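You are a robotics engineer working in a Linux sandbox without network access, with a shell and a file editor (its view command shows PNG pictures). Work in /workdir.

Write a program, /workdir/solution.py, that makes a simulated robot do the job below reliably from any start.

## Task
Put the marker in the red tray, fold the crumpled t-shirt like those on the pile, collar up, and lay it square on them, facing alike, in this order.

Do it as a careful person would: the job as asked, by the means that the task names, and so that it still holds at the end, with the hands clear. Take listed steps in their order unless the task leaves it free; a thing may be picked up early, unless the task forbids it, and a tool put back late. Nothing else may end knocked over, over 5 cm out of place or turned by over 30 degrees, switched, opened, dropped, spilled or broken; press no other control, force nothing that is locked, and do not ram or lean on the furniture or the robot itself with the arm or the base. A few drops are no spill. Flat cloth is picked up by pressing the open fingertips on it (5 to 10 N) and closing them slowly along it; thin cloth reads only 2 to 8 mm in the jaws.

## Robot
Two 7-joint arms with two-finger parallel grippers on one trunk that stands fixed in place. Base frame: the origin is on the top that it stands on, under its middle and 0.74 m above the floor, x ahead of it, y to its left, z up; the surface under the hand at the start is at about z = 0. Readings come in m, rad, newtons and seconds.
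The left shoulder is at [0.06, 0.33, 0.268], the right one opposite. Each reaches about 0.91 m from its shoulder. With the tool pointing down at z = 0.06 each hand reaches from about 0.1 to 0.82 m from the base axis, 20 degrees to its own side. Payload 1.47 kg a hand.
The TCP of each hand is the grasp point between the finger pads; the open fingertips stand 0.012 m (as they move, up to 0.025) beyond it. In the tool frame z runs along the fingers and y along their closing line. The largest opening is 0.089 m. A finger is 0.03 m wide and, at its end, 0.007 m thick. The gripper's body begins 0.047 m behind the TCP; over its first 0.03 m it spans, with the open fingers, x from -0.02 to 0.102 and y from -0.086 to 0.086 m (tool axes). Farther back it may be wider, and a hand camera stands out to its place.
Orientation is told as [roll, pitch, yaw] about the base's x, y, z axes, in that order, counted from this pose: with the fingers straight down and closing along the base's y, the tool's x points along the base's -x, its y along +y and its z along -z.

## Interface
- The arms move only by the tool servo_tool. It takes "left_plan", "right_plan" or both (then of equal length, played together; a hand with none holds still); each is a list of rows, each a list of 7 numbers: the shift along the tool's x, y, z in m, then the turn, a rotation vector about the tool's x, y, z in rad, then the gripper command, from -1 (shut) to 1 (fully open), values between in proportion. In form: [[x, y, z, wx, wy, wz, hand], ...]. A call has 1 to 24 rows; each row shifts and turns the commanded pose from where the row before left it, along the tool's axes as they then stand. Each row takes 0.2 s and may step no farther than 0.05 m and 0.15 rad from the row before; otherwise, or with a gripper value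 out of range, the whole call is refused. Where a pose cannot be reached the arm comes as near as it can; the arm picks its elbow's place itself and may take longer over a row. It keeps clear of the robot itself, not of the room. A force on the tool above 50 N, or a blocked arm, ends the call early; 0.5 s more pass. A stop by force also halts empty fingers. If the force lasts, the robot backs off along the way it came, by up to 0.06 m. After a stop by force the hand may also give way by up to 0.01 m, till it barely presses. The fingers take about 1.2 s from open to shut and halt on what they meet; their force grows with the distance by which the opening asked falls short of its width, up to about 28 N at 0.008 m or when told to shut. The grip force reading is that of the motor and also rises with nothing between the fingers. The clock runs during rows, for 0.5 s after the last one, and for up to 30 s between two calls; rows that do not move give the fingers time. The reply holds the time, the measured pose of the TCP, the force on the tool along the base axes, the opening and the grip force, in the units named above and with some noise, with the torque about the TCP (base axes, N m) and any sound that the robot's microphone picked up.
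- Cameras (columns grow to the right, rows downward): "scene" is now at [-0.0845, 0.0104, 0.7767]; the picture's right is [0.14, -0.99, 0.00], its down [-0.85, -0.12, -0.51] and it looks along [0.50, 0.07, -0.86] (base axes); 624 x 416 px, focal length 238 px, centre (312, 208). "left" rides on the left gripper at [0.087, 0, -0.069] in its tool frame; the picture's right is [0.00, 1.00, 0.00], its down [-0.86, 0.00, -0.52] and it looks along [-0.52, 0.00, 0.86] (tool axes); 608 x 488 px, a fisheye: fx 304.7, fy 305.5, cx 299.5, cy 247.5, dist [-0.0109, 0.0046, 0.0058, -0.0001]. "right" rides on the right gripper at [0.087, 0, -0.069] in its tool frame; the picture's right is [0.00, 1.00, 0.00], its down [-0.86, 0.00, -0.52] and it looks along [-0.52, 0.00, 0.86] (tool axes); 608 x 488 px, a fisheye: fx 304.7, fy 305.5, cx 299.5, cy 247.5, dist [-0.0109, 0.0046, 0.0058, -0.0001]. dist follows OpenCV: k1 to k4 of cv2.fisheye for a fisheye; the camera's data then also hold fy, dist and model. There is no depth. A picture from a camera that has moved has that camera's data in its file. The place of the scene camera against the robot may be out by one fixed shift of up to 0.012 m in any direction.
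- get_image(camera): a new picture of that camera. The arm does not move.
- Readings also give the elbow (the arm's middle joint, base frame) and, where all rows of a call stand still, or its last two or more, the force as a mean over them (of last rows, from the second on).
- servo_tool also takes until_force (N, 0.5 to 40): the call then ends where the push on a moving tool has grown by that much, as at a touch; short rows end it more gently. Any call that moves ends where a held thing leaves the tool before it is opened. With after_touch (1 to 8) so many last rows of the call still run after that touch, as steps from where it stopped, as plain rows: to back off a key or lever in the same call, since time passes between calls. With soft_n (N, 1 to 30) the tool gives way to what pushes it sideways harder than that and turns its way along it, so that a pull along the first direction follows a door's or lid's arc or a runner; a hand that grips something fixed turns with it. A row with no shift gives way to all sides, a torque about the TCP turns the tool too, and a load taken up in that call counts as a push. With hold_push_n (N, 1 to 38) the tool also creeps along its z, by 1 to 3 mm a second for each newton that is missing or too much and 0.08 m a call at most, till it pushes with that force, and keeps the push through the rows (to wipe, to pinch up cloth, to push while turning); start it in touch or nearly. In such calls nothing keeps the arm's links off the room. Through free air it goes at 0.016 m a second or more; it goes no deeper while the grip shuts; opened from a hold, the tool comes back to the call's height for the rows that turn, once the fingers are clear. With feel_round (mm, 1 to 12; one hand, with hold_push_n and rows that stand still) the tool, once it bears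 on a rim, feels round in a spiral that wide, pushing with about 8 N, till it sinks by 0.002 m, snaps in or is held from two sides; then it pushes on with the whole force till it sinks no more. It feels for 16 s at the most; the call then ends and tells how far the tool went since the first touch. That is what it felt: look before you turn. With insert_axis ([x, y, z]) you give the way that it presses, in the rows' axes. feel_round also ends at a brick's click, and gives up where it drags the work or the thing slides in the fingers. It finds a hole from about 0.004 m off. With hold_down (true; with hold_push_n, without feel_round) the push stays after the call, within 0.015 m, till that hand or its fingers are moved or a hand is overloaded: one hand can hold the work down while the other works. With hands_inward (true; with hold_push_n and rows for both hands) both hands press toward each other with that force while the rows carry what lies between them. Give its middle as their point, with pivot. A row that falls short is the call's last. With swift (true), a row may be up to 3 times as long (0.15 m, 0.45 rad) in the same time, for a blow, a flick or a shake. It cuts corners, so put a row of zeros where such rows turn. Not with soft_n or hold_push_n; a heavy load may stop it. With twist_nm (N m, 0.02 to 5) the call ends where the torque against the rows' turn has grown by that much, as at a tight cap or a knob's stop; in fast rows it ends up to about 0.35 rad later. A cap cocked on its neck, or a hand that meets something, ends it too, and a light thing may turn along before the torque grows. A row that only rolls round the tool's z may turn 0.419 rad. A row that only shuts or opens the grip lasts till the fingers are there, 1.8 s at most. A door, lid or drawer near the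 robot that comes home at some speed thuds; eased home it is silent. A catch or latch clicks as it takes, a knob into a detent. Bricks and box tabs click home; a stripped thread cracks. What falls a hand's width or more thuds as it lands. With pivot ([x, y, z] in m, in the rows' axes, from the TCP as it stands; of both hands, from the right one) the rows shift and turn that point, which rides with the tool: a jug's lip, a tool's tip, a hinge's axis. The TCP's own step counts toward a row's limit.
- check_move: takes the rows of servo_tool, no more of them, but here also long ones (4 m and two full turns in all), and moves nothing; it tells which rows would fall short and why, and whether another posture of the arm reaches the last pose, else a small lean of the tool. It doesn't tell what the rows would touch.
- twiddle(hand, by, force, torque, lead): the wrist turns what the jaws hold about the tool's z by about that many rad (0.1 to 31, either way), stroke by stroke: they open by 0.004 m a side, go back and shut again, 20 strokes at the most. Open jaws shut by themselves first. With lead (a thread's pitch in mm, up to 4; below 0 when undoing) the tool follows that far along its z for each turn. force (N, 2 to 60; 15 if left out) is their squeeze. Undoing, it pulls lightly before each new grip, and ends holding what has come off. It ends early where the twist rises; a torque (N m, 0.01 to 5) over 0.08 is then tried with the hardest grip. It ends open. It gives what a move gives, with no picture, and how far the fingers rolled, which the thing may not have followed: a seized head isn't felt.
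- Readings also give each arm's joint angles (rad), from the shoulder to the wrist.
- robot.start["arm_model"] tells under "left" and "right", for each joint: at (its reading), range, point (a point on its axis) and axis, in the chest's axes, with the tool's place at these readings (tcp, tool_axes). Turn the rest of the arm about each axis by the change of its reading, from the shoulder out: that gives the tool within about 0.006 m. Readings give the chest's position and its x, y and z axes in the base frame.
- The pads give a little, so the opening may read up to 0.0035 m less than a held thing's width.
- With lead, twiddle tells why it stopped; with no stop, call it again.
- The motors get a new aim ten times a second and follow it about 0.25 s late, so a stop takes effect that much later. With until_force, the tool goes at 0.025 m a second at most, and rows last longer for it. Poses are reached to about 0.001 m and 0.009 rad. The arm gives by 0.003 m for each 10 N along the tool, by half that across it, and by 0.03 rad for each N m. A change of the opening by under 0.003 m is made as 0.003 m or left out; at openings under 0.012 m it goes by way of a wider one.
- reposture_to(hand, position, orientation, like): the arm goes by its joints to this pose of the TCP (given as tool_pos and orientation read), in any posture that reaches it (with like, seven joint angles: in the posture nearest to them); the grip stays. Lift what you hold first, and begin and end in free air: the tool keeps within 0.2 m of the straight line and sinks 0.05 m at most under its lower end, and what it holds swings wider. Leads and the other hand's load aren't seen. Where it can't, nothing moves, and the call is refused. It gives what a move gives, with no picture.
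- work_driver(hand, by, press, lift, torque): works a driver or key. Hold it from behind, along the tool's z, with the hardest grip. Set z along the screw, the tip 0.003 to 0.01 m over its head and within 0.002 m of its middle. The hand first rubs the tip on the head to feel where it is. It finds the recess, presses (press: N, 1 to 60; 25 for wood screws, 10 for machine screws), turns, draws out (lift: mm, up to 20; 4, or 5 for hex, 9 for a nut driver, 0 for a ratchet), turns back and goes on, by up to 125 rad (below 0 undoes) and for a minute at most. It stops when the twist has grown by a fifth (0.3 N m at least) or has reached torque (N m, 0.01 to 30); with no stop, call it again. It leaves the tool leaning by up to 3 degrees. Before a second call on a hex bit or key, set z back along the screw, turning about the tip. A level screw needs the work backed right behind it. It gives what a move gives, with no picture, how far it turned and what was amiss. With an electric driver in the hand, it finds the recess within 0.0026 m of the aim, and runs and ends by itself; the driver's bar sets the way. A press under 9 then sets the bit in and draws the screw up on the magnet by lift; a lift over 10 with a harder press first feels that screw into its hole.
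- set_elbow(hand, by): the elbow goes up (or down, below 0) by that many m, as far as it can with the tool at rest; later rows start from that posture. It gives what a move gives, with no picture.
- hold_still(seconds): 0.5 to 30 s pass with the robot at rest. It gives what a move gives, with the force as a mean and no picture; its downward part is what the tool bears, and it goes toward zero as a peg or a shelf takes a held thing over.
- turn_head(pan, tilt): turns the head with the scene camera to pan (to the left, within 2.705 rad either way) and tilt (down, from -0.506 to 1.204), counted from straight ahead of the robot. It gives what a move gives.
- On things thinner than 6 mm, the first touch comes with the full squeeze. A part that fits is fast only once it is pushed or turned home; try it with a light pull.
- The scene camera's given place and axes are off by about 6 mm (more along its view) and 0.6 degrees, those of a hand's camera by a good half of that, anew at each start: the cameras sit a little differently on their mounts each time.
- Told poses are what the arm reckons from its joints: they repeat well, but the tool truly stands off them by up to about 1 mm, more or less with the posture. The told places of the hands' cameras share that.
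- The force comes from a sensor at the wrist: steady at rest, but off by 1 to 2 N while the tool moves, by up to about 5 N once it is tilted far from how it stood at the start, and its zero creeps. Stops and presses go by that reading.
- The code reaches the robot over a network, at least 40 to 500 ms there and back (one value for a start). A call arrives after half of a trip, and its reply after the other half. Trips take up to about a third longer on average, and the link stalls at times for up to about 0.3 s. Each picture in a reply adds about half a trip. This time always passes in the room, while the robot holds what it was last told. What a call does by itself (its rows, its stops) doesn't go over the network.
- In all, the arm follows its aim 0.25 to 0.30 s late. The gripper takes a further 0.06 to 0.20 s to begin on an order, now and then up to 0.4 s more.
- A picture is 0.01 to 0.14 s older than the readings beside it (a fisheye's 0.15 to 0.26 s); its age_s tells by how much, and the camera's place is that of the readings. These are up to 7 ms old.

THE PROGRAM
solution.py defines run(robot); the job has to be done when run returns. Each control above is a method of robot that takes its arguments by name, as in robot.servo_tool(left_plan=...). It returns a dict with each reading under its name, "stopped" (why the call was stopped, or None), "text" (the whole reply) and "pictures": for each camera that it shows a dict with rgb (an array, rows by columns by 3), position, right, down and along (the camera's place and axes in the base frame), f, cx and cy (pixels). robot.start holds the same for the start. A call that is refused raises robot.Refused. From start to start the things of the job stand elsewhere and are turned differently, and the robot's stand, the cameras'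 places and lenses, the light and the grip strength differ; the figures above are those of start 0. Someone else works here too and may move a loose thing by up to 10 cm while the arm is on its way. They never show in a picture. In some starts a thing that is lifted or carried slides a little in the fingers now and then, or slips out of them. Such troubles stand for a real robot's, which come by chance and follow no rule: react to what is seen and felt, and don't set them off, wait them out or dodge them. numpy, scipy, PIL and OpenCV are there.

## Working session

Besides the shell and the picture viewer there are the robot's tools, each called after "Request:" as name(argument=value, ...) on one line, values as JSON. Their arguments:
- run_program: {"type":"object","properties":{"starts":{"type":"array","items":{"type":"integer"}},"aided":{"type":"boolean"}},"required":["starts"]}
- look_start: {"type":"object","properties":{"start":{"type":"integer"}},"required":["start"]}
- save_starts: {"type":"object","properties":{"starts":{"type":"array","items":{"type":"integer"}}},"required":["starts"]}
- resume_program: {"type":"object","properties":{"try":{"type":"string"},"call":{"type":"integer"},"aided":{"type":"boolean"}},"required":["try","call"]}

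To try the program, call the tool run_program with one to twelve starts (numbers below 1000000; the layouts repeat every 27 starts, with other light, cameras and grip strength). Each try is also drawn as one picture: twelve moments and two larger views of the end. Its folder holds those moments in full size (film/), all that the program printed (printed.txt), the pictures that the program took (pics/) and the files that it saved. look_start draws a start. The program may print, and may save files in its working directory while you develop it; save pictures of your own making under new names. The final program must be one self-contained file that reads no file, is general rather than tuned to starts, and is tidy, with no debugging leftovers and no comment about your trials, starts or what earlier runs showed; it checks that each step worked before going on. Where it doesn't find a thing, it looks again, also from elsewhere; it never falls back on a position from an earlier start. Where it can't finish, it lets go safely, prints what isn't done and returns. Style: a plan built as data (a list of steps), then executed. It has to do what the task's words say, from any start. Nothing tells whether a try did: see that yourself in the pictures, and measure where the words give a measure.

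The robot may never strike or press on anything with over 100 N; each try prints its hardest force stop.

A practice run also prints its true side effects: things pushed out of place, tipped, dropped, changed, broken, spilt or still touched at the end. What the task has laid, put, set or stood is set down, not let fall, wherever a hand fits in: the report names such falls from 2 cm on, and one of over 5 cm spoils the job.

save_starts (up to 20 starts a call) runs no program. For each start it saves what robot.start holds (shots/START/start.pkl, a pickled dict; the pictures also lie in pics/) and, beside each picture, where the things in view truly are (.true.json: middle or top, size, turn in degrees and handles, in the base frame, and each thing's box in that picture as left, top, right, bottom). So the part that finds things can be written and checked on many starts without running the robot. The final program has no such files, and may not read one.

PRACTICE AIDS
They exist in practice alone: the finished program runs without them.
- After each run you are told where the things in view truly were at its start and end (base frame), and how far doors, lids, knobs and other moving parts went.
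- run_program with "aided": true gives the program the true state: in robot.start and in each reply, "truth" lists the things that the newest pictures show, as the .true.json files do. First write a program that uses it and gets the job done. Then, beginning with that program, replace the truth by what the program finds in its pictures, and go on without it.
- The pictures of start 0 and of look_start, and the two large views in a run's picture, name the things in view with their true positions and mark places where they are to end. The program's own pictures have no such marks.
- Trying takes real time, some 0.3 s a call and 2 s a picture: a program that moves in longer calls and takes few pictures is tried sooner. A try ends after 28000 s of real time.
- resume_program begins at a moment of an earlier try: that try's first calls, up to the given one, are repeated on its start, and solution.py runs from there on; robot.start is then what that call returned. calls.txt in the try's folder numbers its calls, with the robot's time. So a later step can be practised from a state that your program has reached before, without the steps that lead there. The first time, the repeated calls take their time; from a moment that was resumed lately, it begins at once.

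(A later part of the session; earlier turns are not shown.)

View /workdir/v/a.png

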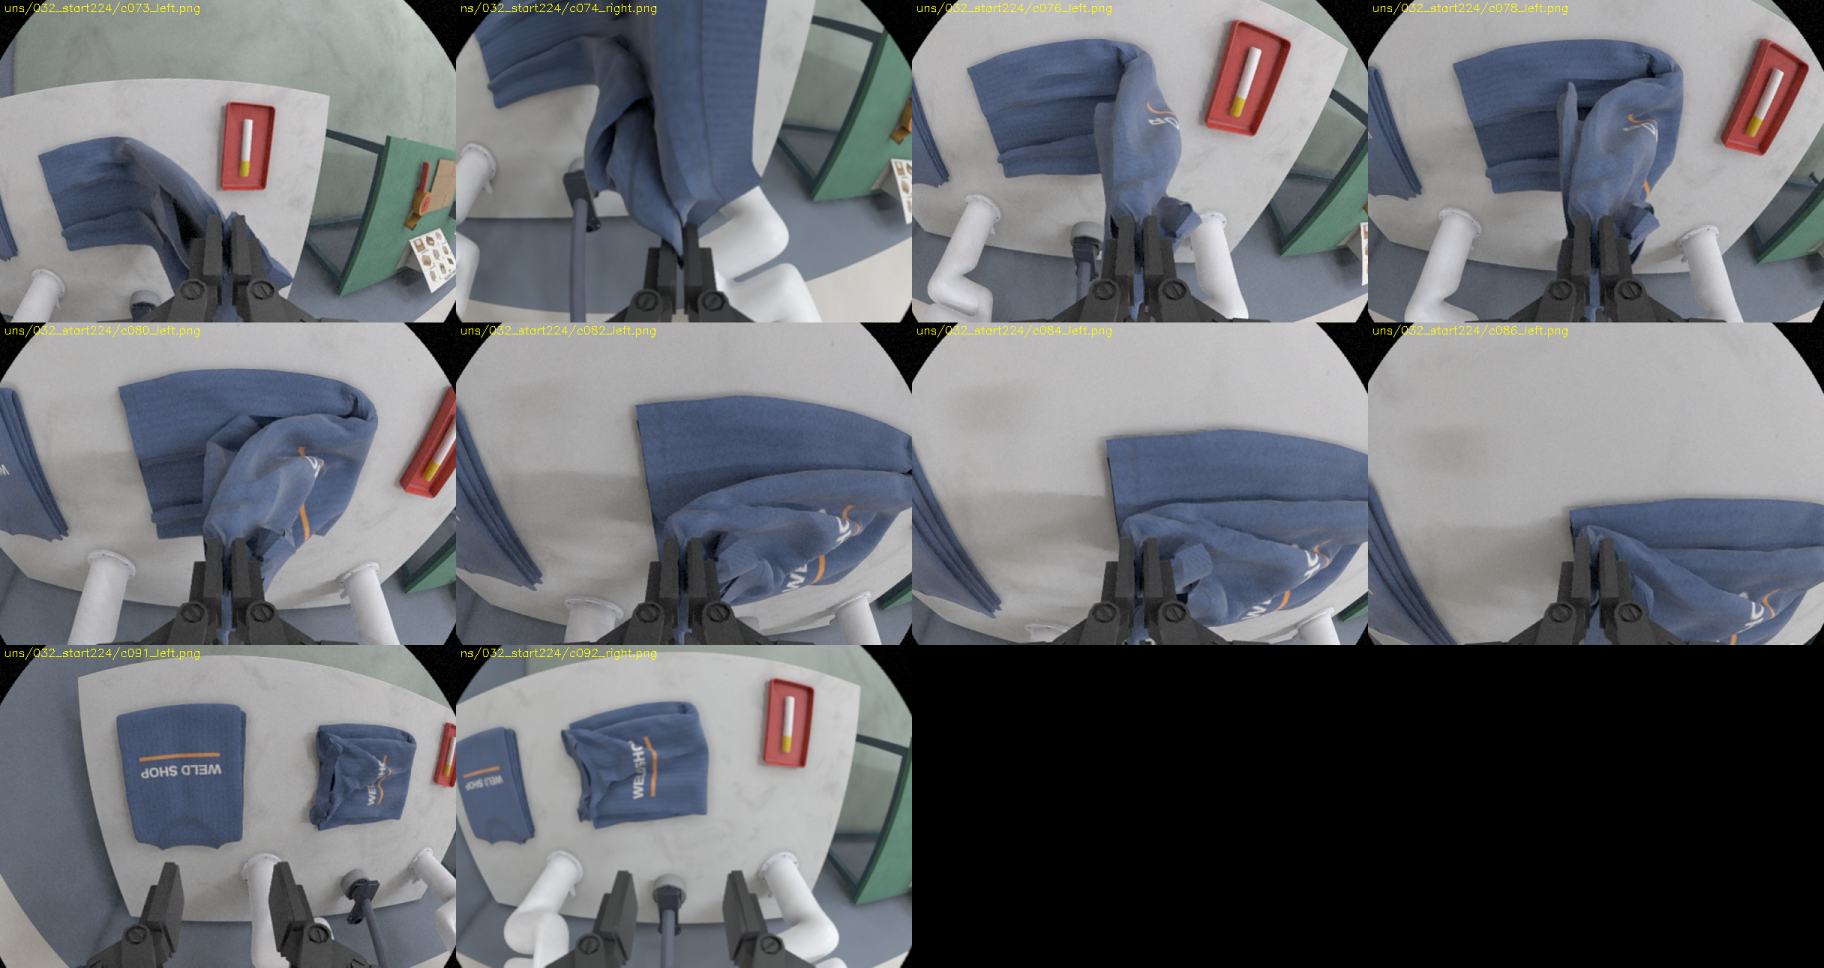

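```bash
cd /workdir && wc -l src/*.py && cat src/d_job.py
```

```text
   30 src/a_head.py
  342 src/b_see.py
  172 src/c_move.py
  741 src/d_job.py
 1285 total


# ---------------------------------------------------------------- the job

PINCH = 0.04
MARKER_GRIP = 0.04
SLEEVE_FROM_TIP = 0.10
CURTAIN_GRIPS = {"left": (0.655, 0.228), "right": (0.105, 0.260)}
FAR_GRIPS = {"left": (0.635, 0.232), "right": (0.145, 0.280)}
HAUL_GRIPS = {"left": (0.640, 0.190), "right": (0.078, 0.205)}
CAMERA_OUTWARD = {"left": 180, "right": 0}
SWEEP = 0.045
STRETCH = 90.0
TABLE_DEPTHS = (0.47, 0.57, 0.62)
CURTAIN_ENDS = {"left": ((0.165, 0.200, 0.222), (0.200, 0.180, 0.173)),
                "right": ((0.125, 0.144, 0.157), (0.225, 0.212, 0.207))}
HEM_PLACES = (0.285, 0.301, 0.317)
NEAREST_COLLAR = -0.165
HEM_ON_PILE = 0.065
RIGHT_FOOT = -0.38
HEM_CORNER = np.array([(-0.09, 0.0), (0.0, 0.0), (0.0, 0.09)])
FOLD_ALLOWANCE = 0.045
FOLD_FLOORS = {"left": PILE_HEIGHT + 0.012, "right": 0.026}
STRIP_WIDTHS = {"left": 0.246, "right": 0.262}
WIDEST_FOLDS = {"left": 0.132, "right": 0.150}
SHOULDER_GRIP = (0.014, 0.026)
PACKET_HEIGHT = 0.018
COLLAR_ROOM = 0.02
SIDES = {"left": 1, "right": -1}
SIDE_YAWS = {"left": 180, "right": 360}
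FOUR_PLIES = 0.0057
SURVEYS = (
    {"left": At((0.36, 0.57), 0.42, 180, WIDE_OPEN, (6, 0)), "right": At((0.38, -0.04), 0.38, 180, lean=(6, 0))},
    {"left": At((0.42, 0.52), 0.50, 190, WIDE_OPEN, (3, 0)), "right": At((0.45, -0.12), 0.45, 160, lean=(5, 0))},
    {"left": At((0.28, 0.62), 0.50, 170, WIDE_OPEN, (10, 0)), "right": At((0.30, 0.02), 0.50, 200, lean=(15, 0))},
)
MARKER_VIEWS = [SURVEYS[0]["left"], At((0.38, 0.12), 0.42, 180, WIDE_OPEN), SURVEYS[1]["left"], SURVEYS[2]["left"],
                At((0.32, -0.12), 0.40, 170)]
OVERVIEW = {"left": At((0.40, 0.44), 0.42, 180, lean=(2, 0)), "right": At((0.38, -0.03), 0.42, 180, lean=(3, 0))}
PUSH_YAWS = {"left": 135, "right": 180}
RIGHT_ASIDE = At((0.38, -0.56), 0.36, 180, lean=(5, 0))


class Job:
    """What is known of the table, and the steps of the job."""

    def __init__(self, robot):
        self.hands = Hands(robot)
        self.edge = self.tray = self.pile = self.tray_home = self.pile_home = None
        self.shirt = self.folds = self.far_parts = None
        self.span = self.skew = self.hem = self.packet = self.from_print = self.hold = None

    # ---- looking and handling

    def search(self, name, find, views):
        """Look from one place after another till `find` gives something for the hands' pictures."""
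        for view in views:
            if view:
                self.hands.move(view)
            found = find()
            if found is not None:
                return found
        raise Trouble(f"{name} was not found")

    def pinch(self, spots, top):
        """Press the open fingertips on the cloth and close them along it; a hand that misses tries farther in.

        `spots`: hand -> (place, yaw, the heading that leads farther on to the cloth)."""
        hands = self.hands
        for _ in range(3):
            hands.move({hand: At(place, top + 0.05, yaw, PINCH) for hand, (place, yaw, _) in spots.items()},
                       {hand: At(place, top) for hand, (place, _, _) in spots.items()})
            heights = {hand: hands.touch(hand, -0.006, 5.0) for hand in spots}
            hands.move({hand: At(z=heights[hand] - 0.001, grip=PINCH / 2) for hand in spots},
                       {hand: At(grip=0.0) for hand in spots})
            spots = {hand: (place + 0.014 * unit(inward), yaw, inward)
                     for hand, (place, yaw, inward) in spots.items() if not hands.holds(hand)}
            if not spots:
                return
            dbg("missed", spots)
            hands.move({hand: At(grip=PINCH) for hand in spots})
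            hands.move({hand: At(z=top + 0.02) for hand in spots})
        raise Trouble("the fingers do not catch the cloth")

    def push(self, hand, box, goal, gap):
        """Slide a box-shaped thing to `goal` with a hand's open fingers, which come down `gap` behind its side."""
        hands = self.hands
        shift, turn = goal.middle - box.middle, nearest_turn(goal.heading - box.heading, 0, 180)
        inward = nearest_turn(box.heading, heading_of(shift), 90)
        depth = np.abs(box.local(box.middle + unit(inward))) @ (box.length, box.width) / 2
        aside = -depth * math.tan(math.radians(heading_of(shift) - inward - turn / 2))
        yaw = nearest_turn(inward, PUSH_YAWS[hand], 180)

        def fingers(share, back, height=0.0):
            place = Box(box.middle + share * shift, inward + share * turn).at(-depth - FINGER_WIDTH / 2 - back, aside)
            dip = WIDE_OPEN / 2 * math.radians(np.linalg.norm(needed_lean(hand, np.array([*place, 0.0]))))
            return {hand: At(place, height + dip - 0.005, yaw + share * turn, WIDE_OPEN)}

        hands.reposture(hand, At(box.middle, 0.26, yaw))
        hands.move(fingers(0, gap, 0.14), fingers(0, gap, 0.045))
        if hands.move(fingers(0, gap), speed=0.1, until_force=6.0):
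            raise Trouble("the fingers landed on something beside it")
        hands.move(fingers(0, 0), fingers(0.5, 0), fingers(1, 0), speed=0.07)
        hands.move(fingers(1, gap), fingers(1, gap, 0.045), fingers(1, gap, 0.14))

    def off_step(self, spots):
        """The first of some spots at which both fingers stand on the pile, or both beside it."""
        level = [spot for spot in spots if self.pile.covers(spot, 0.04) == self.pile.covers(spot, -0.035)]
        return (level or spots)[0]

    def check_hold(self, *hands):
        for hand in hands:
            if not self.hands.holds(hand):
                raise Trouble(f"the {hand} hand holds no cloth")

    def draw_together(self, by, rise=0.0):
        tips = {hand: self.hands.tip(hand) for hand in HANDS}
        middle = (tips["left"] + tips["right"]) / 2
        return {hand: At(tip[:2] + by / 2 * unit(heading_of(middle - tip)), tip[2] + rise) for hand, tip in tips.items()}

    def let_go(self, sweeps=None, slack=0.015, rise=0.008):
        """Slacken the cloth between the hands, so that it cannot hook on the fingertips, open them and rise.
        A hand with a sweep first brushes that way, which unrolls the edge that it held."""
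        hands = self.hands
        for _ in range(2):
            dbg("ease", self.tension())
            if self.tension() > 0.4:
                hands.move(self.draw_together(min(self.tension() / STRETCH, 0.025)), speed=0.05)
        hands.move({hand: At(grip=PINCH + 0.01) for hand in HANDS})
        low, high = self.draw_together(slack, rise), self.draw_together(slack, 0.09)
        for hand, sweep in (sweeps or {}).items():
            low[hand].place = high[hand].place = low[hand].place + sweep
        forward = (max(0.30 - min(aim.place[0] for aim in high.values()), 0.0), 0.0)
        clear = {hand: At(high[hand].place + forward, 0.22) for hand in HANDS}
        hands.move(low, high, clear, OVERVIEW)
        hands.straighten_elbows()

    def stand_clear(self):
        """Set down on the table whatever the hands hold, open them and lift them away."""
        hands = self.hands
        holding = [hand for hand in HANDS if hands.holds(hand)]
        if holding:
            back = (max(max(hands.tip(hand)[0] for hand in holding) - self.edge + 0.12, 0.0), 0.0)
            hands.move({hand: At(hands.tip(hand)[:2] - back, min(hands.tip(hand)[2], 0.10)) for hand in HANDS},
                       speed=0.15)
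            hands.move({hand: At(z=0.0) for hand in holding}, speed=0.1, until_force=3.0)
        hands.move({hand: At(grip=max(hands.opening(hand), PINCH)) for hand in HANDS})
        hands.move({hand: At(z=max(hands.tip(hand)[2], 0.12)) for hand in HANDS},
                   {hand: At(hands.tip(hand)[:2], max(hands.tip(hand)[2], 0.25)) for hand in HANDS})

    def silhouette(self, height=0.004):
        return Silhouette([self.hands.picture(hand) for hand in HANDS], self.edge, self.pile, height)

    # ---- getting ready

    def get_ready(self):
        self.hands.reposture("right", RIGHT_ASIDE)
        self.hands.reposture("left", SURVEYS[0]["left"])

    def survey(self):
        def table_and_pile():
            picture = self.hands.picture("left")
            edge = find_table_edge(View(picture))
            pile = edge and find_pile(picture, edge)
            return (edge, pile) if pile else None

        left_views = [{"left": view["left"]} for view in SURVEYS]
        self.edge, self.pile = self.search("the pile", table_and_pile, [None] + left_views[1:])
        self.tray = self.search("the tray", lambda: find_tray(self.hands.picture("right")),
                                [None, {"right": At((0.45, -0.42), 0.45)}, {"right": At((0.28, -0.4), 0.5)}])

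    # ---- the marker

    def pick_marker(self):
        hands = self.hands

        def look():
            return find_marker(hands.picture("left"))

        marker = self.search("the marker", look, [{"left": view} for view in MARKER_VIEWS])
        for _ in range(4):
            yaw = nearest_turn(marker.heading, 150, 180)
            hands.move({"left": At(marker.middle, 0.11, yaw, MARKER_GRIP + 0.03)})
            expected, marker = marker, self.search("the marker", look, [None, {"left": At(z=0.3)}])
            if np.linalg.norm(marker.middle - expected.middle) < 0.025:
                break
        yaw = nearest_turn(marker.heading, yaw, 180)
        on_cloth = cloth_round(hands.picture("left"), marker)
        dbg("marker", marker.middle, marker.heading, on_cloth)
        hands.move({"left": At(marker.middle, 0.08, yaw, MARKER_GRIP)}, {"left": At(z=0.07 if on_cloth else 0.028)})
        height = hands.touch("left", -0.006, 2.0 if on_cloth else 3.0)
        if height > 0.01 and not on_cloth:
            raise Trouble("the fingers landed on something beside the marker")
        hands.move({"left": At(z=height + (0.007 if on_cloth else 0.002))}, {"left": At(grip=0.0)})
        hands.move({"left": At(z=max(height + 0.05, 0.08))})
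        self.check_marker_held()

    def check_marker_held(self):
        if not 0.012 < self.hands.opening("left") < 0.026:
            raise Trouble("the marker is not in the fingers")

    def put_marker(self):
        hands = self.hands
        yaw = nearest_turn(self.tray.heading, 160, 180)
        before = self.tray.middle + (0.0, 0.13)
        over_heap = [{"left": At((self.edge - 0.18, 0.25), 0.085)}] if hands.tip("left")[1] > 0.3 else []
        hands.move(*over_heap, {"left": At(before, 0.085, yaw)})
        self.tray = self.search("the tray", lambda: find_tray(hands.picture("right")) or
                                find_tray(hands.picture("left")), [None, {"left": At(z=0.25)}])
        yaw = nearest_turn(self.tray.heading, yaw, 180)
        self.check_marker_held()
        hands.move({"left": At(self.tray.middle, 0.07, yaw)}, {"left": At(z=0.03)})
        hands.touch("left", -0.006, 2.5)
        hands.move({"left": At(grip=MARKER_GRIP)})

    def check_marker(self):
        hands = self.hands
        hands.move({"left": At(z=max(hands.tip("left")[2], 0.15))}, {"left": At(self.tray.middle, 0.15, grip=0.06)})
        picture = hands.picture("left")
        self.tray = find_tray(picture) or self.tray
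        self.check_in_tray(picture)

    def check_in_tray(self, picture):
        marker = find_marker(picture)
        if marker is None or not self.tray.covers([marker.at(0.05, 0), marker.at(-0.05, 0)]).all():
            raise Trouble("the marker is not in the tray")

    # ---- making room

    def look_at_tray(self):
        """Find the tray again from above, and give the picture."""
        def look():
            picture = self.hands.picture("right")
            tray = find_tray(picture)
            return (tray, picture) if tray else None

        x, y = max(self.tray.middle[0] + 0.03, 0.42), self.tray.middle[1]
        self.tray, picture = self.search("the tray", look, [
            {"right": At((x + dx, y), z, 180, WIDE_OPEN)} for dx, z in ((0.0, 0.30), (0.06, 0.45))])
        dbg("tray", self.tray.middle, self.tray.heading, self.tray.length, self.tray.width)
        return picture

    def collar_place(self):
        """The y of the spread shirt's collar: within the right hand's reach, with just the hem on the pile."""
        return max(self.pile.y_range()[0] + HEM_ON_PILE - SHIRT_LENGTH, NEAREST_COLLAR)

    def clear_tray(self):
        """Slide the tray aside if it stands where the shirt is to be spread; it goes back afterwards."""
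        self.hands.move({"left": OVERVIEW["left"]})
        self.pile = find_pile(self.hands.picture("left"), self.edge) or self.pile
        for _ in range(3):
            self.look_at_tray()
            tray = self.tray
            lacking = min(tray.y_range()[1] + 0.05 - self.collar_place(), tray.middle[1] - RIGHT_FOOT)
            if lacking < 0.015:
                return
            self.tray_home = self.tray_home or tray
            goal = tray.moved((np.clip(0.28 - tray.middle[0], 0, 0.3 * lacking), -lacking))
            self.push("right", tray, goal, 0.012)
            self.tray = goal
        raise Trouble("the tray does not slide aside")

    def return_tray(self):
        if self.tray is None:
            return
        for _ in range(3):
            picture = self.look_at_tray()
            tray, home = self.tray, self.tray_home or self.tray
            if np.linalg.norm(home.middle - tray.middle) < 0.025:
                self.tray_home = None
                return self.check_in_tray(picture)
            self.push("right", tray, home, 0.015)
            self.tray = home
        raise Trouble("the tray is not back in its place")

    # ---- spreading the shirt, with the near side folded in

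    def take_heap(self):
        """The right hand takes the sleeve that lies on top, and the left hand the heap's other end."""
        hands = self.hands
        heap, mark = self.search("the shirt", lambda: find_heap(hands.picture("right"), self.edge, self.pile),
                                 (OVERVIEW, *SURVEYS))
        sleeve, downward, outward = sleeve_grip(heap, mark, SLEEVE_FROM_TIP)
        cloth = View(hands.picture("left"), 0.02).cloth(self.edge) & ~self.pile.covers(GRID, 0.015)
        end, heading = corner_grip(cloth & morph(heap, cv2.MORPH_DILATE, 0.02), -unit(outward), 0.03)
        dbg("heap", sleeve, downward, end, heading)
        self.pinch({"right": (sleeve, nearest_turn(downward, 200, 180), downward),
                    "left": (end, nearest_turn(heading, 250, 180), heading + 180)}, 0.045)

    def shake_out(self):
        """Hang the shirt up, so that it unrolls, and trail its lowest corner on to the table."""
        hands = self.hands
        tips = {hand: hands.tip(hand)[:2] for hand in HANDS}
        span, heading = np.linalg.norm(tips["left"] - tips["right"]), heading_of(tips["left"] - tips["right"])
        yaws = {hand: hands.state[hand][3] - heading for hand in HANDS}

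        def held(place, z, heading):
            return {hand: At(place + side * span / 2 * unit(heading), z, yaws[hand] + heading)
< truncated lines 305-474 >
...ide * (fold - SHOULDER_GRIP[0])), strip.heading + 90)
            spots[hand] = start.at(0, seen.border(start, [0], 1)[0] - SHOULDER_GRIP[1])
        dbg("strip", strip.middle, strip.heading, (near + far)([0.06, 0.65]), spots)
        if not np.isfinite(list(spots.values())).all():
            raise Trouble("the shoulders are not seen")
        self.pinch({hand: (spots[hand], strip.heading + 90, strip.heading) for hand in HANDS}, 0.035)
        middle = self.note_span(strip.heading)
        aloft = np.array([min(0.38, self.edge - 0.135), max(-0.15, self.tray.y_range()[1] + 0.03)])
        heading = heading_of(strip.at(SHIRT_LENGTH, 0) * (1, 0) + (0.0, 0.25) - aloft)
        hands.move(self.shoulders(middle + (0.015, 0.025), 0.07, strip.heading),
                   self.shoulders((0.4 * middle[0] + 0.6 * aloft[0], aloft[1]), 0.22, (strip.heading + heading) / 2),
                   self.shoulders(aloft, 0.39, heading), speed=0.18)
        self.check_hold("left", "right")

    def note_span(self, heading):
        """Keep in mind how the hands hold the shoulders; gives the place midway between them."""
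        left, right = (self.hands.tip(hand)[:2] for hand in HANDS)
        self.span = np.linalg.norm(left - right) + 0.004
        self.skew = nearest_turn(heading_of(right - left) - heading - 90, 0)
        return (left + right) / 2

    def shoulders(self, place, z, heading):
        frame = Box(place, heading + self.skew)
        return {"left": At(frame.at(0, -self.span / 2), z, heading + 90),
                "right": At(frame.at(0, self.span / 2), z, heading + 90)}

    def fold_in_half(self):
        hands = self.hands
        dbg_picture(self, "scene")
        seen = self.silhouette(0.008)
        held = (hands.tip("left")[:2] + hands.tip("right")[:2]) / 2
        lying = blobs(morph(seen.cloth & (GRID[..., 1] > held[1] + 0.16), cv2.MORPH_OPEN, 0.02), 0.02)
        if not lying:
            raise Trouble("the lower half is not seen")
        rough = Box.between(held, GRID[lying[0]].mean(axis=0))
        guess = Box(rough.at(np.percentile(rough.local(GRID[lying[0]])[:, 0], 97), 0), rough.heading)
        hem, match = seen.fit(along_polyline(np.array([(-0.22, 0.135), (0, 0.13), (0, -0.13), (-0.22, -0.135)])),
                              guess, 0.05, 20)
        dbg("hem", hem.middle, hem.heading, match)
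        if match < 0.6 or abs(hem.heading - 95) > 25:
            raise Trouble("the hem does not lie flat")
        hands.move(*[self.shoulders(hem.at(back, 0), z, hem.heading)
                     for back, z in ((-0.30, 0.30), (-0.12, 0.19), (-0.028, 0.085), (-0.008, 0.026))], speed=0.16)
        self.check_hold("left", "right")
        dbg_picture(self, "scene")
        self.let_go({hand: SWEEP * hem.along for hand in HANDS}, slack=0.0, rise=-0.004)
        self.hem = hem

    # ---- onto the pile

    def measure_packet(self):
        pictures = [self.hands.picture(hand) for hand in HANDS]
        seen = Silhouette(pictures, self.edge, self.pile, 0.012)
        rough = Box(self.hem.at(-0.13, 0), self.hem.heading - 180)
        stations = np.arange(-0.10, 0.15, 0.01)
        left, right = (straight_line(stations, seen.border(rough, stations, side)) for side in (1, -1))
        if left is None or right is None:
            raise Trouble("the folded shirt's sides are not seen")
        axis = (left - right) / 2
        frame = Box.between(rough.at(0, axis(0)), rough.at(1, axis(1)))
        stations = np.arange(-0.11, 0.111, 0.01)
        fold, collar = (seen.border(Box(frame.middle, frame.heading - 90), stations, side) for side in (1, -1))
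        dbg("ends", np.round(collar, 3), np.round(fold, 3), frame.local(self.hem.middle))
        collar = np.nanpercentile(collar, 90)
        fold = np.nanmedian(fold) if np.isfinite(fold).any() else self.pile.length - collar
        self.packet = Box(frame.at((fold - collar) / 2, 0), frame.heading, fold + collar, left(0) + right(0))
        dbg("packet", self.packet.middle, self.packet.heading, self.packet.length, self.packet.width)
        marks = [mark for mark in find_prints(View(pictures[1], PACKET_HEIGHT)) if self.packet.covers(mark.middle)]
        if not marks:
            raise Trouble("the print does not show on top of the folded shirt")
        self.from_print = Box(marks[0].local(self.packet.middle), self.packet.heading - marks[0].heading)
        dbg("print", marks[0].middle, marks[0].heading, marks[0].width, self.from_print.middle)

    def take_packet(self):
        """Pinch both sides of the folded shirt near its collar, round both halves, so that nothing can unfold.
        The hands lean, so that the outer finger of each stays on the table."""
        hands, packet = self.hands, self.packet
        seen = self.silhouette(0.012)
        station = packet.local(self.hem.middle)[0] + 0.028
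        borders = {hand: seen.border(packet, station + np.array([-0.012, 0.0, 0.012]), SIDES[hand]) for hand in HANDS}
        dbg("edges", station, borders)
        if not all(np.isfinite(border).any() for border in borders.values()):
            raise Trouble("the folded shirt's sides are not seen")

        def jaws(hand, inset, z, opening, lean):
            place = packet.at(station, SIDES[hand] * (np.nanmax(borders[hand]) - inset))
            return At(place, z, packet.heading + SIDE_YAWS[hand], opening, -SIDES[hand] * lean * packet.across)

        lacking = HANDS
        for deeper, above in ((0.0, 0.12), (0.012, 0.05)):
            hands.move({hand: At(grip=0.05) for hand in lacking})
            hands.move(*[{hand: jaws(hand, 0.017 + deeper / 2, z, 0.05 + deeper, 14) for hand in lacking}
                         for z in (above, 0.035)])
            heights = {hand: hands.touch(hand, -0.006, 4.0) for hand in lacking}
            hands.move({hand: jaws(hand, 0.027 + deeper, heights[hand] - 0.001, 0.018, 23) for hand in lacking},
                       speed=0.011)
            hands.move({hand: At(grip=0.0) for hand in lacking})
            lacking = [hand for hand in lacking if hands.opening(hand) < FOUR_PLIES]
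            if not lacking:
                break
        self.check_hold("left", "right")
        self.hold = packet.local(self.note_span(packet.heading + 180))

    def sides(self, place, z, heading, splay, pitch=0.0):
        """Aims for the hands that hold the folded shirt's sides. The fingers lean toward each other by `splay`,
        and toward the collar by `pitch`."""
        frame, aims = Box(place, heading + self.skew), {}
        for hand, side in SIDES.items():
            spot = frame.at(0, side * self.span / 2)
            lean = needed_lean(hand, np.array([*spot, z]), -side * splay * frame.across - pitch * frame.along)
            aims[hand] = At(spot, z, heading + SIDE_YAWS[hand], lean=lean)
        return aims

    def lift_packet(self):
        packet = self.packet
        held, hang = Box(packet.at(*self.hold), packet.heading), packet.length / 2 - self.hold[0]
        self.hands.move(self.sides(held.at(0.01, 0), 0.08, held.heading, 20, 10),
                        self.sides(held.at(0.08, 0), 0.22, held.heading + 3, 18, 20),
                        self.sides(held.at(0.20, 0), hang + 0.08, held.heading + 15, 15, 20), speed=0.17)
        dbg_picture(self, "scene")
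        self.check_hold("left", "right")

    def lay_packet(self):
        """Let the fold hang on to the pile's far end, and lay the shirt down from there."""
        hands, heading = self.hands, self.pile.heading
        goal, hang = Box(self.pile.at(*self.hold), heading), self.packet.length / 2 - self.hold[0]
        hands.move(self.sides(goal.at(hang - 0.06, -0.17), hang + 0.08, heading - 30, 15, 10),
                   self.sides(goal.at(hang + 0.025, 0), hang + 0.065, heading, 15, 10), speed=0.15)
        dbg_picture(self, "scene")
        self.check_hold("left", "right")
        hands.move(self.sides(goal.at(hang + 0.025, 0), hang + 0.03, heading, 15, 10),
                   self.sides(goal.at(hang / 2, 0), PILE_HEIGHT + hang / 2 + 0.01, heading, 15, 15),
                   self.sides(goal.at(0.02, 0), PILE_HEIGHT + 0.06, heading, 20, 5),
                   self.sides(goal.middle, PILE_HEIGHT + 0.015, heading, 23), speed=0.10)
        hands.move({hand: At(grip=0.05) for hand in HANDS})
        self.span += 0.04
        hands.move(self.sides(goal.middle, PILE_HEIGHT + 0.025, heading, 20),
                   self.sides(goal.middle, PILE_HEIGHT + 0.10, heading, 15),
                   self.sides(goal.at(0.04, 0), 0.22, heading, 10), OVERVIEW)

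    def look_at_pile(self, height=PILE_HEIGHT):
        """Find the pile again from above, and give the picture."""
        hands = self.hands

        def look():
            picture = hands.picture("left")
            pile = find_pile(picture, self.edge + 0.15, height, self.packet if height == PILE_HEIGHT else None)
            return (pile, picture) if pile else None

        x, y = max(self.pile.middle[0], 0.30), min(self.pile.middle[1], 0.62)
        self.pile, picture = self.search("the pile", look, [
            {"left": At((x + dx, y + dy), z, 180, WIDE_OPEN, (4, 0))}
            for dx, dy, z in ((0.02, 0.0, 0.42), (-0.02, -0.04, 0.48), (0.06, 0.02, 0.48))])
        dbg("pile", self.pile.middle, self.pile.heading, self.pile.length, self.pile.width)
        return picture

    def slide_pile(self, goal, height):
        """The left hand slides the pile to `goal`. A slanting way gets a leg straight ahead or back,
        which is made at its left end, clear of the arm's foot."""
        for _ in range(4):
            pile = self.pile
            x, y = goal.middle - pile.middle
            if math.hypot(x, y) < 0.025:
                return
            slant = math.copysign(0.5 * abs(y), x)
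            if abs(x) > abs(slant) + 0.02 and abs(y) > 0.5 * abs(x):
                x, y = (x - slant, 0.0) if y < 0 else (slant, y)
            padded = Box(pile.at(-COLLAR_ROOM / 2, 0), pile.heading, pile.length + COLLAR_ROOM, pile.width)
            self.push("left", padded, Box(padded.middle + (x, y), goal.heading), 0.02)
            self.pile = pile.moved((x, y))
            self.look_at_pile(height)
        raise Trouble("the pile does not slide as it should")

    def fetch_pile(self):
        """Draw the pile up beside the folded shirt, where both hands reach over it; it goes back afterwards."""
        self.look_at_pile()
        self.pile_home = self.pile_home or self.pile
        beside = max(self.packet.y_range()[1] + self.pile.width / 2 + 0.012, 0.36)
        self.slide_pile(Box((np.interp(self.edge, (0.47, 0.62), (0.385, 0.40)), beside), 0.0), PILE_HEIGHT)

    def check_stack(self):
        """The print tells how the shirt lies on the pile, and the outline whether anything sticks out."""
        bare = self.pile
        picture = self.look_at_pile(PILE_HEIGHT + PACKET_HEIGHT)
        stack, self.pile = self.pile, bare
        marks = [mark for mark in find_prints(View(picture, PILE_HEIGHT + PACKET_HEIGHT + 0.008))
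                 if bare.covers(mark.middle)]
        if not marks:
            raise Trouble("the print does not show on top of the pile")
        laid = Box(marks[0].at(*self.from_print.middle), marks[0].heading + self.from_print.heading)
        dbg("laid", bare.local(laid.middle), laid.heading - bare.heading, "stack", bare.local(stack.middle), stack.length - bare.length, stack.width - bare.width)
        if np.abs(bare.local(laid.middle)).max() > 0.025 or abs(laid.heading - bare.heading) > 6:
            raise Trouble("the shirt does not lie square on the pile")
        if max(stack.length - bare.length, stack.width - bare.width) > 0.04:
            raise Trouble("the shirt sticks out beyond the pile")

    def return_pile(self):
        if self.pile_home is not None:
            self.slide_pile(self.pile_home, PILE_HEIGHT + PACKET_HEIGHT)
            self.pile_home = None


# ---------------------------------------------------------------- the plan

Step = namedtuple("Step", "aim action retry_from")
PLAN = [
    Step("bring the arms into posture", Job.get_ready, Job.get_ready),
    Step("find the pile and the tray", Job.survey, Job.get_ready),
    Step("pick up the marker", Job.pick_marker, Job.pick_marker),
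    Step("put the marker in the tray", Job.put_marker, Job.check_marker),
    Step("see that the marker is in the tray", Job.check_marker, Job.pick_marker),
    Step("slide the tray aside", Job.clear_tray, Job.clear_tray),
    Step("take hold of the crumpled shirt", Job.take_heap, Job.take_heap),
    Step("shake the shirt out", Job.shake_out, None),
    Step("take hold of its hem", Job.take_hem, None),
    Step("spread it face down", Job.spread, None),
    Step("fold in the near side", Job.fold_near_side, None),
    Step("look at the far side", Job.look_at_far_side, None),
    Step("bring the far side on to the table", Job.haul_in, None),
    Step("fold in the far side", Job.fold_far_side, None),
    Step("lift the shoulders", Job.lift_shoulders, None),
    Step("fold the shirt in half", Job.fold_in_half, None),
    Step("measure the folded shirt", Job.measure_packet, None),
    Step("draw the pile within reach", Job.fetch_pile, Job.fetch_pile),
    Step("take hold of the folded shirt", Job.take_packet, None),
    Step("lift it", Job.lift_packet, None),
    Step("lay it on the pile", Job.lay_packet, None),
    Step("see that it lies square", Job.check_stack, None),
]
TIDY_UP = [
    Step("have the tray in its place, with the marker in it", Job.return_tray, Job.return_tray),
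    Step("have the pile in its place", Job.return_pile, Job.return_pile),
]
RETRIES = 5


def attempt(action, job):
    """Carry out one action; gives what went wrong, if anything."""
    try:
        action(job)
    except (Trouble, job.hands.robot.Refused) as trouble:
        return str(trouble)
    return None


def carry_out(steps, job):
    """Work through a list of steps, going back where one fails and may be retried; gives the steps left undone."""
    actions = [step.action for step in steps]
    index, retries = 0, RETRIES
    dbg_start = dbg_restore(job, steps); index = dbg_start
    while index < len(steps):
        step = steps[index]
        dbg_state(job, step.action.__name__)
        trouble = attempt(step.action, job)
        if trouble is None:
            index += 1
            continue
        print(f"Could not {step.aim}: {trouble}.")
        attempt(Job.stand_clear, job)
        if step.retry_from is None or not retries:
            break
        index, retries = actions.index(step.retry_from), retries - 1
    return steps[index:]


def run(robot):
    job = Job(robot)
    undone = carry_out(PLAN, job)
    for step in TIDY_UP:
        undone += carry_out([step], job)
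    if undone:
        print("Not done: " + "; ".join(step.aim for step in undone) + ".")
    else:
        print("Done: the marker is in the tray, and the shirt lies folded on the pile.")
```

```bash
cd /workdir && cat src/a_head.py src/c_move.py && cat dev/g1.py dev/upto.py
```

```text
"""Put the marker in the tray, fold the t-shirt and lay it on the pile.

Everything is in the robot's base frame; lengths are in metres, headings in degrees.
"""
import math
from collections import namedtuple

import cv2
import numpy as np
from scipy import ndimage, optimize
from scipy.spatial.transform import Rotation


class Trouble(Exception):
    """A step did not do what it should."""


def unit(heading):
    return np.array([math.cos(math.radians(heading)), math.sin(math.radians(heading))])


def heading_of(v):
    return math.degrees(math.atan2(v[1], v[0]))


def nearest_turn(angle, to, period=360.0):
    """The angle, give or take whole periods, that is nearest to `to`."""
    return to + (angle - to + period / 2) % period - period / 2




# ---------------------------------------------------------------- moving

HANDS = ("left", "right")
SHOULDERS = {"left": np.array([0.06, 0.33, 0.268]), "right": np.array([0.06, -0.33, 0.268])}
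FINGERS_DOWN = np.diag([-1.0, 1.0, -1.0])
UPPER_ARM, FOREARM, ELBOW_BACK = 0.298, 0.351, 0.24
FINGERTIP, FINGER_WIDTH = 0.025, 0.03
WIDE_OPEN = 0.089
ROW_TIME, ROW_TURN, MOST_ROWS = 0.2, 0.135, 24
JOINT_SENSES = {"left": -1, "right": 1}


class At:
    """An aim for one hand's fingertips. What is left out stays as it is.

    The fingers close across `yaw`, and the camera sits opposite to it. `lean` is the (x, y) angle by
    which they point away from straight down; left out, it is the least that the arm needs."""

    def __init__(self, place=None, z=None, yaw=None, grip=None, lean=None):
        self.place, self.z, self.yaw, self.grip, self.lean = place, z, yaw, grip, lean


def needed_lean(hand, tip, wish=(0.0, 0.0)):
    """The lean nearest to `wish` that keeps the wrist within reach and the elbow off the wall behind the robot."""
    offset = tip - SHOULDERS[hand]
    distance = np.hypot(*offset[:2])
    outward = offset[:2] / distance
    sideways = wish - (wish @ outward) * outward
    for lean in sorted(range(-70, 81), key=lambda lean: abs(lean - wish @ outward)):
        sin, cos = math.sin(math.radians(lean)), math.cos(math.radians(lean))
        out, up = distance - 0.272 * sin - 0.076 * cos, offset[2] + 0.272 * cos - 0.076 * sin
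        wrist = math.hypot(out, up)
        if 0.17 <= wrist <= 0.615:
            spread = math.acos((UPPER_ARM ** 2 + wrist ** 2 - FOREARM ** 2) / (2 * UPPER_ARM * wrist))
            if math.atan2(out, up) - spread > -ELBOW_BACK:
                return sideways + lean * outward
    return sideways + 65 * outward


def tool_pose(state):
    """TCP and axes for a hand's state: fingertip x, y, z, yaw, lean x, lean y, opening."""
    axes = (Rotation.from_rotvec(np.radians([state[5], -state[4], 0.0]))
            * Rotation.from_euler("z", state[3], degrees=True)).as_matrix() @ FINGERS_DOWN
    return state[:3] - FINGERTIP * axes[:, 2], axes


class Hands:
    """Both arms, moved through aims in the base frame."""

    def __init__(self, robot):
        self.robot, self.reading = robot, robot.start
        self.state = {}
        for hand in HANDS:
            opening = self.opening(hand)
            self.state[hand] = self.measured(hand, 180.0, opening if opening > 0.025 else 0.0)

    def opening(self, hand):
        return self.reading[hand + "_gripper_width"]

    def holds(self, hand):
        return self.state[hand][6] == 0 and self.opening(hand) > 0.0012

    def tip(self, hand):
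        return self.state[hand][:3].copy()

    def measured(self, hand, yaw_near, opening):
        turn = Rotation.from_euler("xyz", self.reading[hand + "_orientation"])
        fingers = turn.apply([0.0, 0.0, -1.0])
        lean = math.degrees(math.acos(np.clip(-fingers[2], -1, 1))) * unit(heading_of(fingers))
        upright = Rotation.from_rotvec(np.radians([-lean[1], lean[0], 0.0])) * turn
        yaw = nearest_turn(heading_of(upright.apply([1.0, 0.0, 0.0])), yaw_near)
        return np.array([*(self.reading[hand + "_tool_pos"] + FINGERTIP * fingers), yaw, *lean, opening])

    def note(self, reply):
        """Take in a reply. A hand that was stopped or fell short goes on from where it is."""
        self.reading = {**self.reading, **reply}
        for hand, state in self.state.items():
            now = self.measured(hand, state[3], state[6])
            astray = np.linalg.norm(now[:3] - state[:3]) > 0.015 or np.abs(now - state)[3:6].max() > 6
            if reply["stopped"] or astray:
                self.state[hand] = now
        return reply["stopped"]

    @staticmethod
    def aimed(hand, state, aim):
        state = state.copy()
        for index, value in ((slice(0, 2), aim.place), (2, aim.z), (3, aim.yaw), (6, aim.grip)):
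            if value is not None:
                state[index] = value
        if aim.lean is not None:
            state[4:6] = aim.lean
        elif aim.place is not None:
            state[4:6] = needed_lean(hand, state[:3])
        return state

    @staticmethod
    def steps(start, end, speed):
        """The states, a row apart, that lead from one state of the hands to another."""
        count = 1
        for hand in end:
            change = end[hand] - start[hand]
            turn = math.radians(math.hypot(change[3], np.linalg.norm(change[4:6])))
            count = max(count, np.linalg.norm(change[:3]) / (speed * ROW_TIME), turn / ROW_TURN)
        count = math.ceil(count - 1e-6)
        return [{hand: start[hand] + (end[hand] - start[hand]) * i / count for hand in end}
                for i in range(1, count + 1)]

    def rows(self, hand, states):
        position, axes = tool_pose(self.state[hand])
        rows = []
        for state in states:
            next_position, next_axes = tool_pose(state[hand])
            turn = Rotation.from_matrix(axes.T @ next_axes).as_rotvec()
            grip = np.clip(2 * state[hand][6] / WIDE_OPEN - 1, -1, 1)
            rows.append([float(v) for v in (*axes.T @ (next_position - position), *turn, grip)])
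            position, axes = next_position, next_axes
        return rows

    def move(self, *waypoints, speed=0.22, until_force=None):
        """Pass through waypoints, each a dict of hand -> At. With `until_force`, tells whether it touched."""
        hands = [hand for hand in HANDS if any(hand in waypoint for waypoint in waypoints)]
        path = [{hand: self.state[hand] for hand in hands}]
        for waypoint in waypoints:
            goal = {hand: self.aimed(hand, path[-1][hand], waypoint.get(hand, At())) for hand in hands}
            path += self.steps(path[-1], goal, speed)
        path = path[1:]
        guard = {"until_force": until_force} if until_force else {}
        for _ in range(12):
            path = self.steps(self.state, path[0], speed) + path[1:]
            count = math.ceil(len(path) / math.ceil(len(path) / MOST_ROWS))
            part, path = path[:count], path[count:]
            plans = {hand + "_plan": self.rows(hand, part) for hand in hands}
            self.state.update(part[-1])
            stopped = self.note(self.robot.servo_tool(**plans, **guard))
            if stopped and not until_force:
                raise Trouble(f"a move was stopped: {stopped}")
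            if stopped or not path:
                return bool(stopped)
        raise Trouble("an arm cannot follow its path")

    def reposture(self, hand, aim):
        """Go by the joints to the posture with the elbow straight up and the wrist free to turn either way."""
        state = self.aimed(hand, self.state[hand], aim)
        position, axes = tool_pose(state)
        angles = Rotation.from_matrix(axes @ FINGERS_DOWN).as_euler("xyz")
        bearing = heading_of(state[:3] - SHOULDERS[hand])
        swing, twist = JOINT_SENSES[hand] * np.radians([bearing, bearing + 180 - state[3]])
        reply = self.robot.reposture_to(hand=hand, position=position.tolist(), orientation=angles.tolist(),
                                        like=[float(swing), -0.4, 0.0, 1.9, 0.0, 1.5, float(twist)])
        self.state[hand] = state
        self.note(reply)

    def straighten_elbows(self):
        """Elbows drift sideways as the arms work, and then toward the wall; set them straight again."""
        for hand in HANDS:
            if abs(self.reading[hand + "_joint angles"][2]) > 0.3:
                self.reposture(hand, At())

    def raise_elbow(self, hand):
        self.note(self.robot.set_elbow(hand=hand, by=0.05))

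    def touch(self, hand, lowest, force):
        """Lower a hand till it presses with `force`, and give the height of its fingertips there."""
        if not self.move({hand: At(z=lowest)}, speed=0.1, until_force=force):
            raise Trouble(f"the {hand} hand felt nothing beneath it")
        return self.tip(hand)[2]

    def picture(self, camera):
        """A picture taken after the camera has come to rest."""
        return self.robot.get_image(camera=camera)["pictures"][camera]

NARROW = 0.09
def shoulders(self, place, z, heading, narrow=0.0):
    frame = Box(place, heading + self.skew); aims = {}
    for hand, side in (("left", -1), ("right", 1)):
        spot = frame.at(0, side * (self.span - narrow) / 2)
        aims[hand] = At(spot, z, heading + 90, lean=needed_lean(hand, np.array([*spot, z]), -side * 150 * narrow * frame.across))
    return aims
Job.shoulders = shoulders
def fold_in_half(self):
    hands = self.hands
    seen = self.silhouette(0.008)
    held = (hands.tip("left")[:2] + hands.tip("right")[:2]) / 2
    lying = blobs(morph(seen.cloth & (GRID[..., 1] > held[1] + 0.16), cv2.MORPH_OPEN, 0.02), 0.02)
    rough = Box.between(held, GRID[lying[0]].mean(axis=0))
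    guess = Box(rough.at(np.percentile(rough.local(GRID[lying[0]])[:, 0], 97), 0), rough.heading)
    hem, match = seen.fit(along_polyline(np.array([(-0.22, 0.135), (0, 0.13), (0, -0.13), (-0.22, -0.135)])), guess, 0.05, 20)
    dbg("hem", hem.middle, hem.heading, match)
    for back, z, narrow in ((-0.30, 0.30, NARROW), (-0.20, 0.245, NARROW), (-0.12, 0.19, NARROW), (-0.028, 0.085, NARROW), (-0.012, 0.05, NARROW * 0.8), (-0.008, 0.028, 0.0)):
        hands.move(self.shoulders(hem.at(back, 0), z, hem.heading, narrow), speed=0.16)
        dbg_picture(self, "left")
    self.let_go({hand: SWEEP * hem.along for hand in HANDS}, slack=0.0, rise=-0.004)
    self.hem = hem
PLAN=[s._replace(action=globals().get(s.action.__name__,s.action),retry_from=None) for s in PLAN]

TIDY_UP=[]
PLAN=PLAN[:[s.action.__name__ for s in PLAN].index("fetch_pile")]
```

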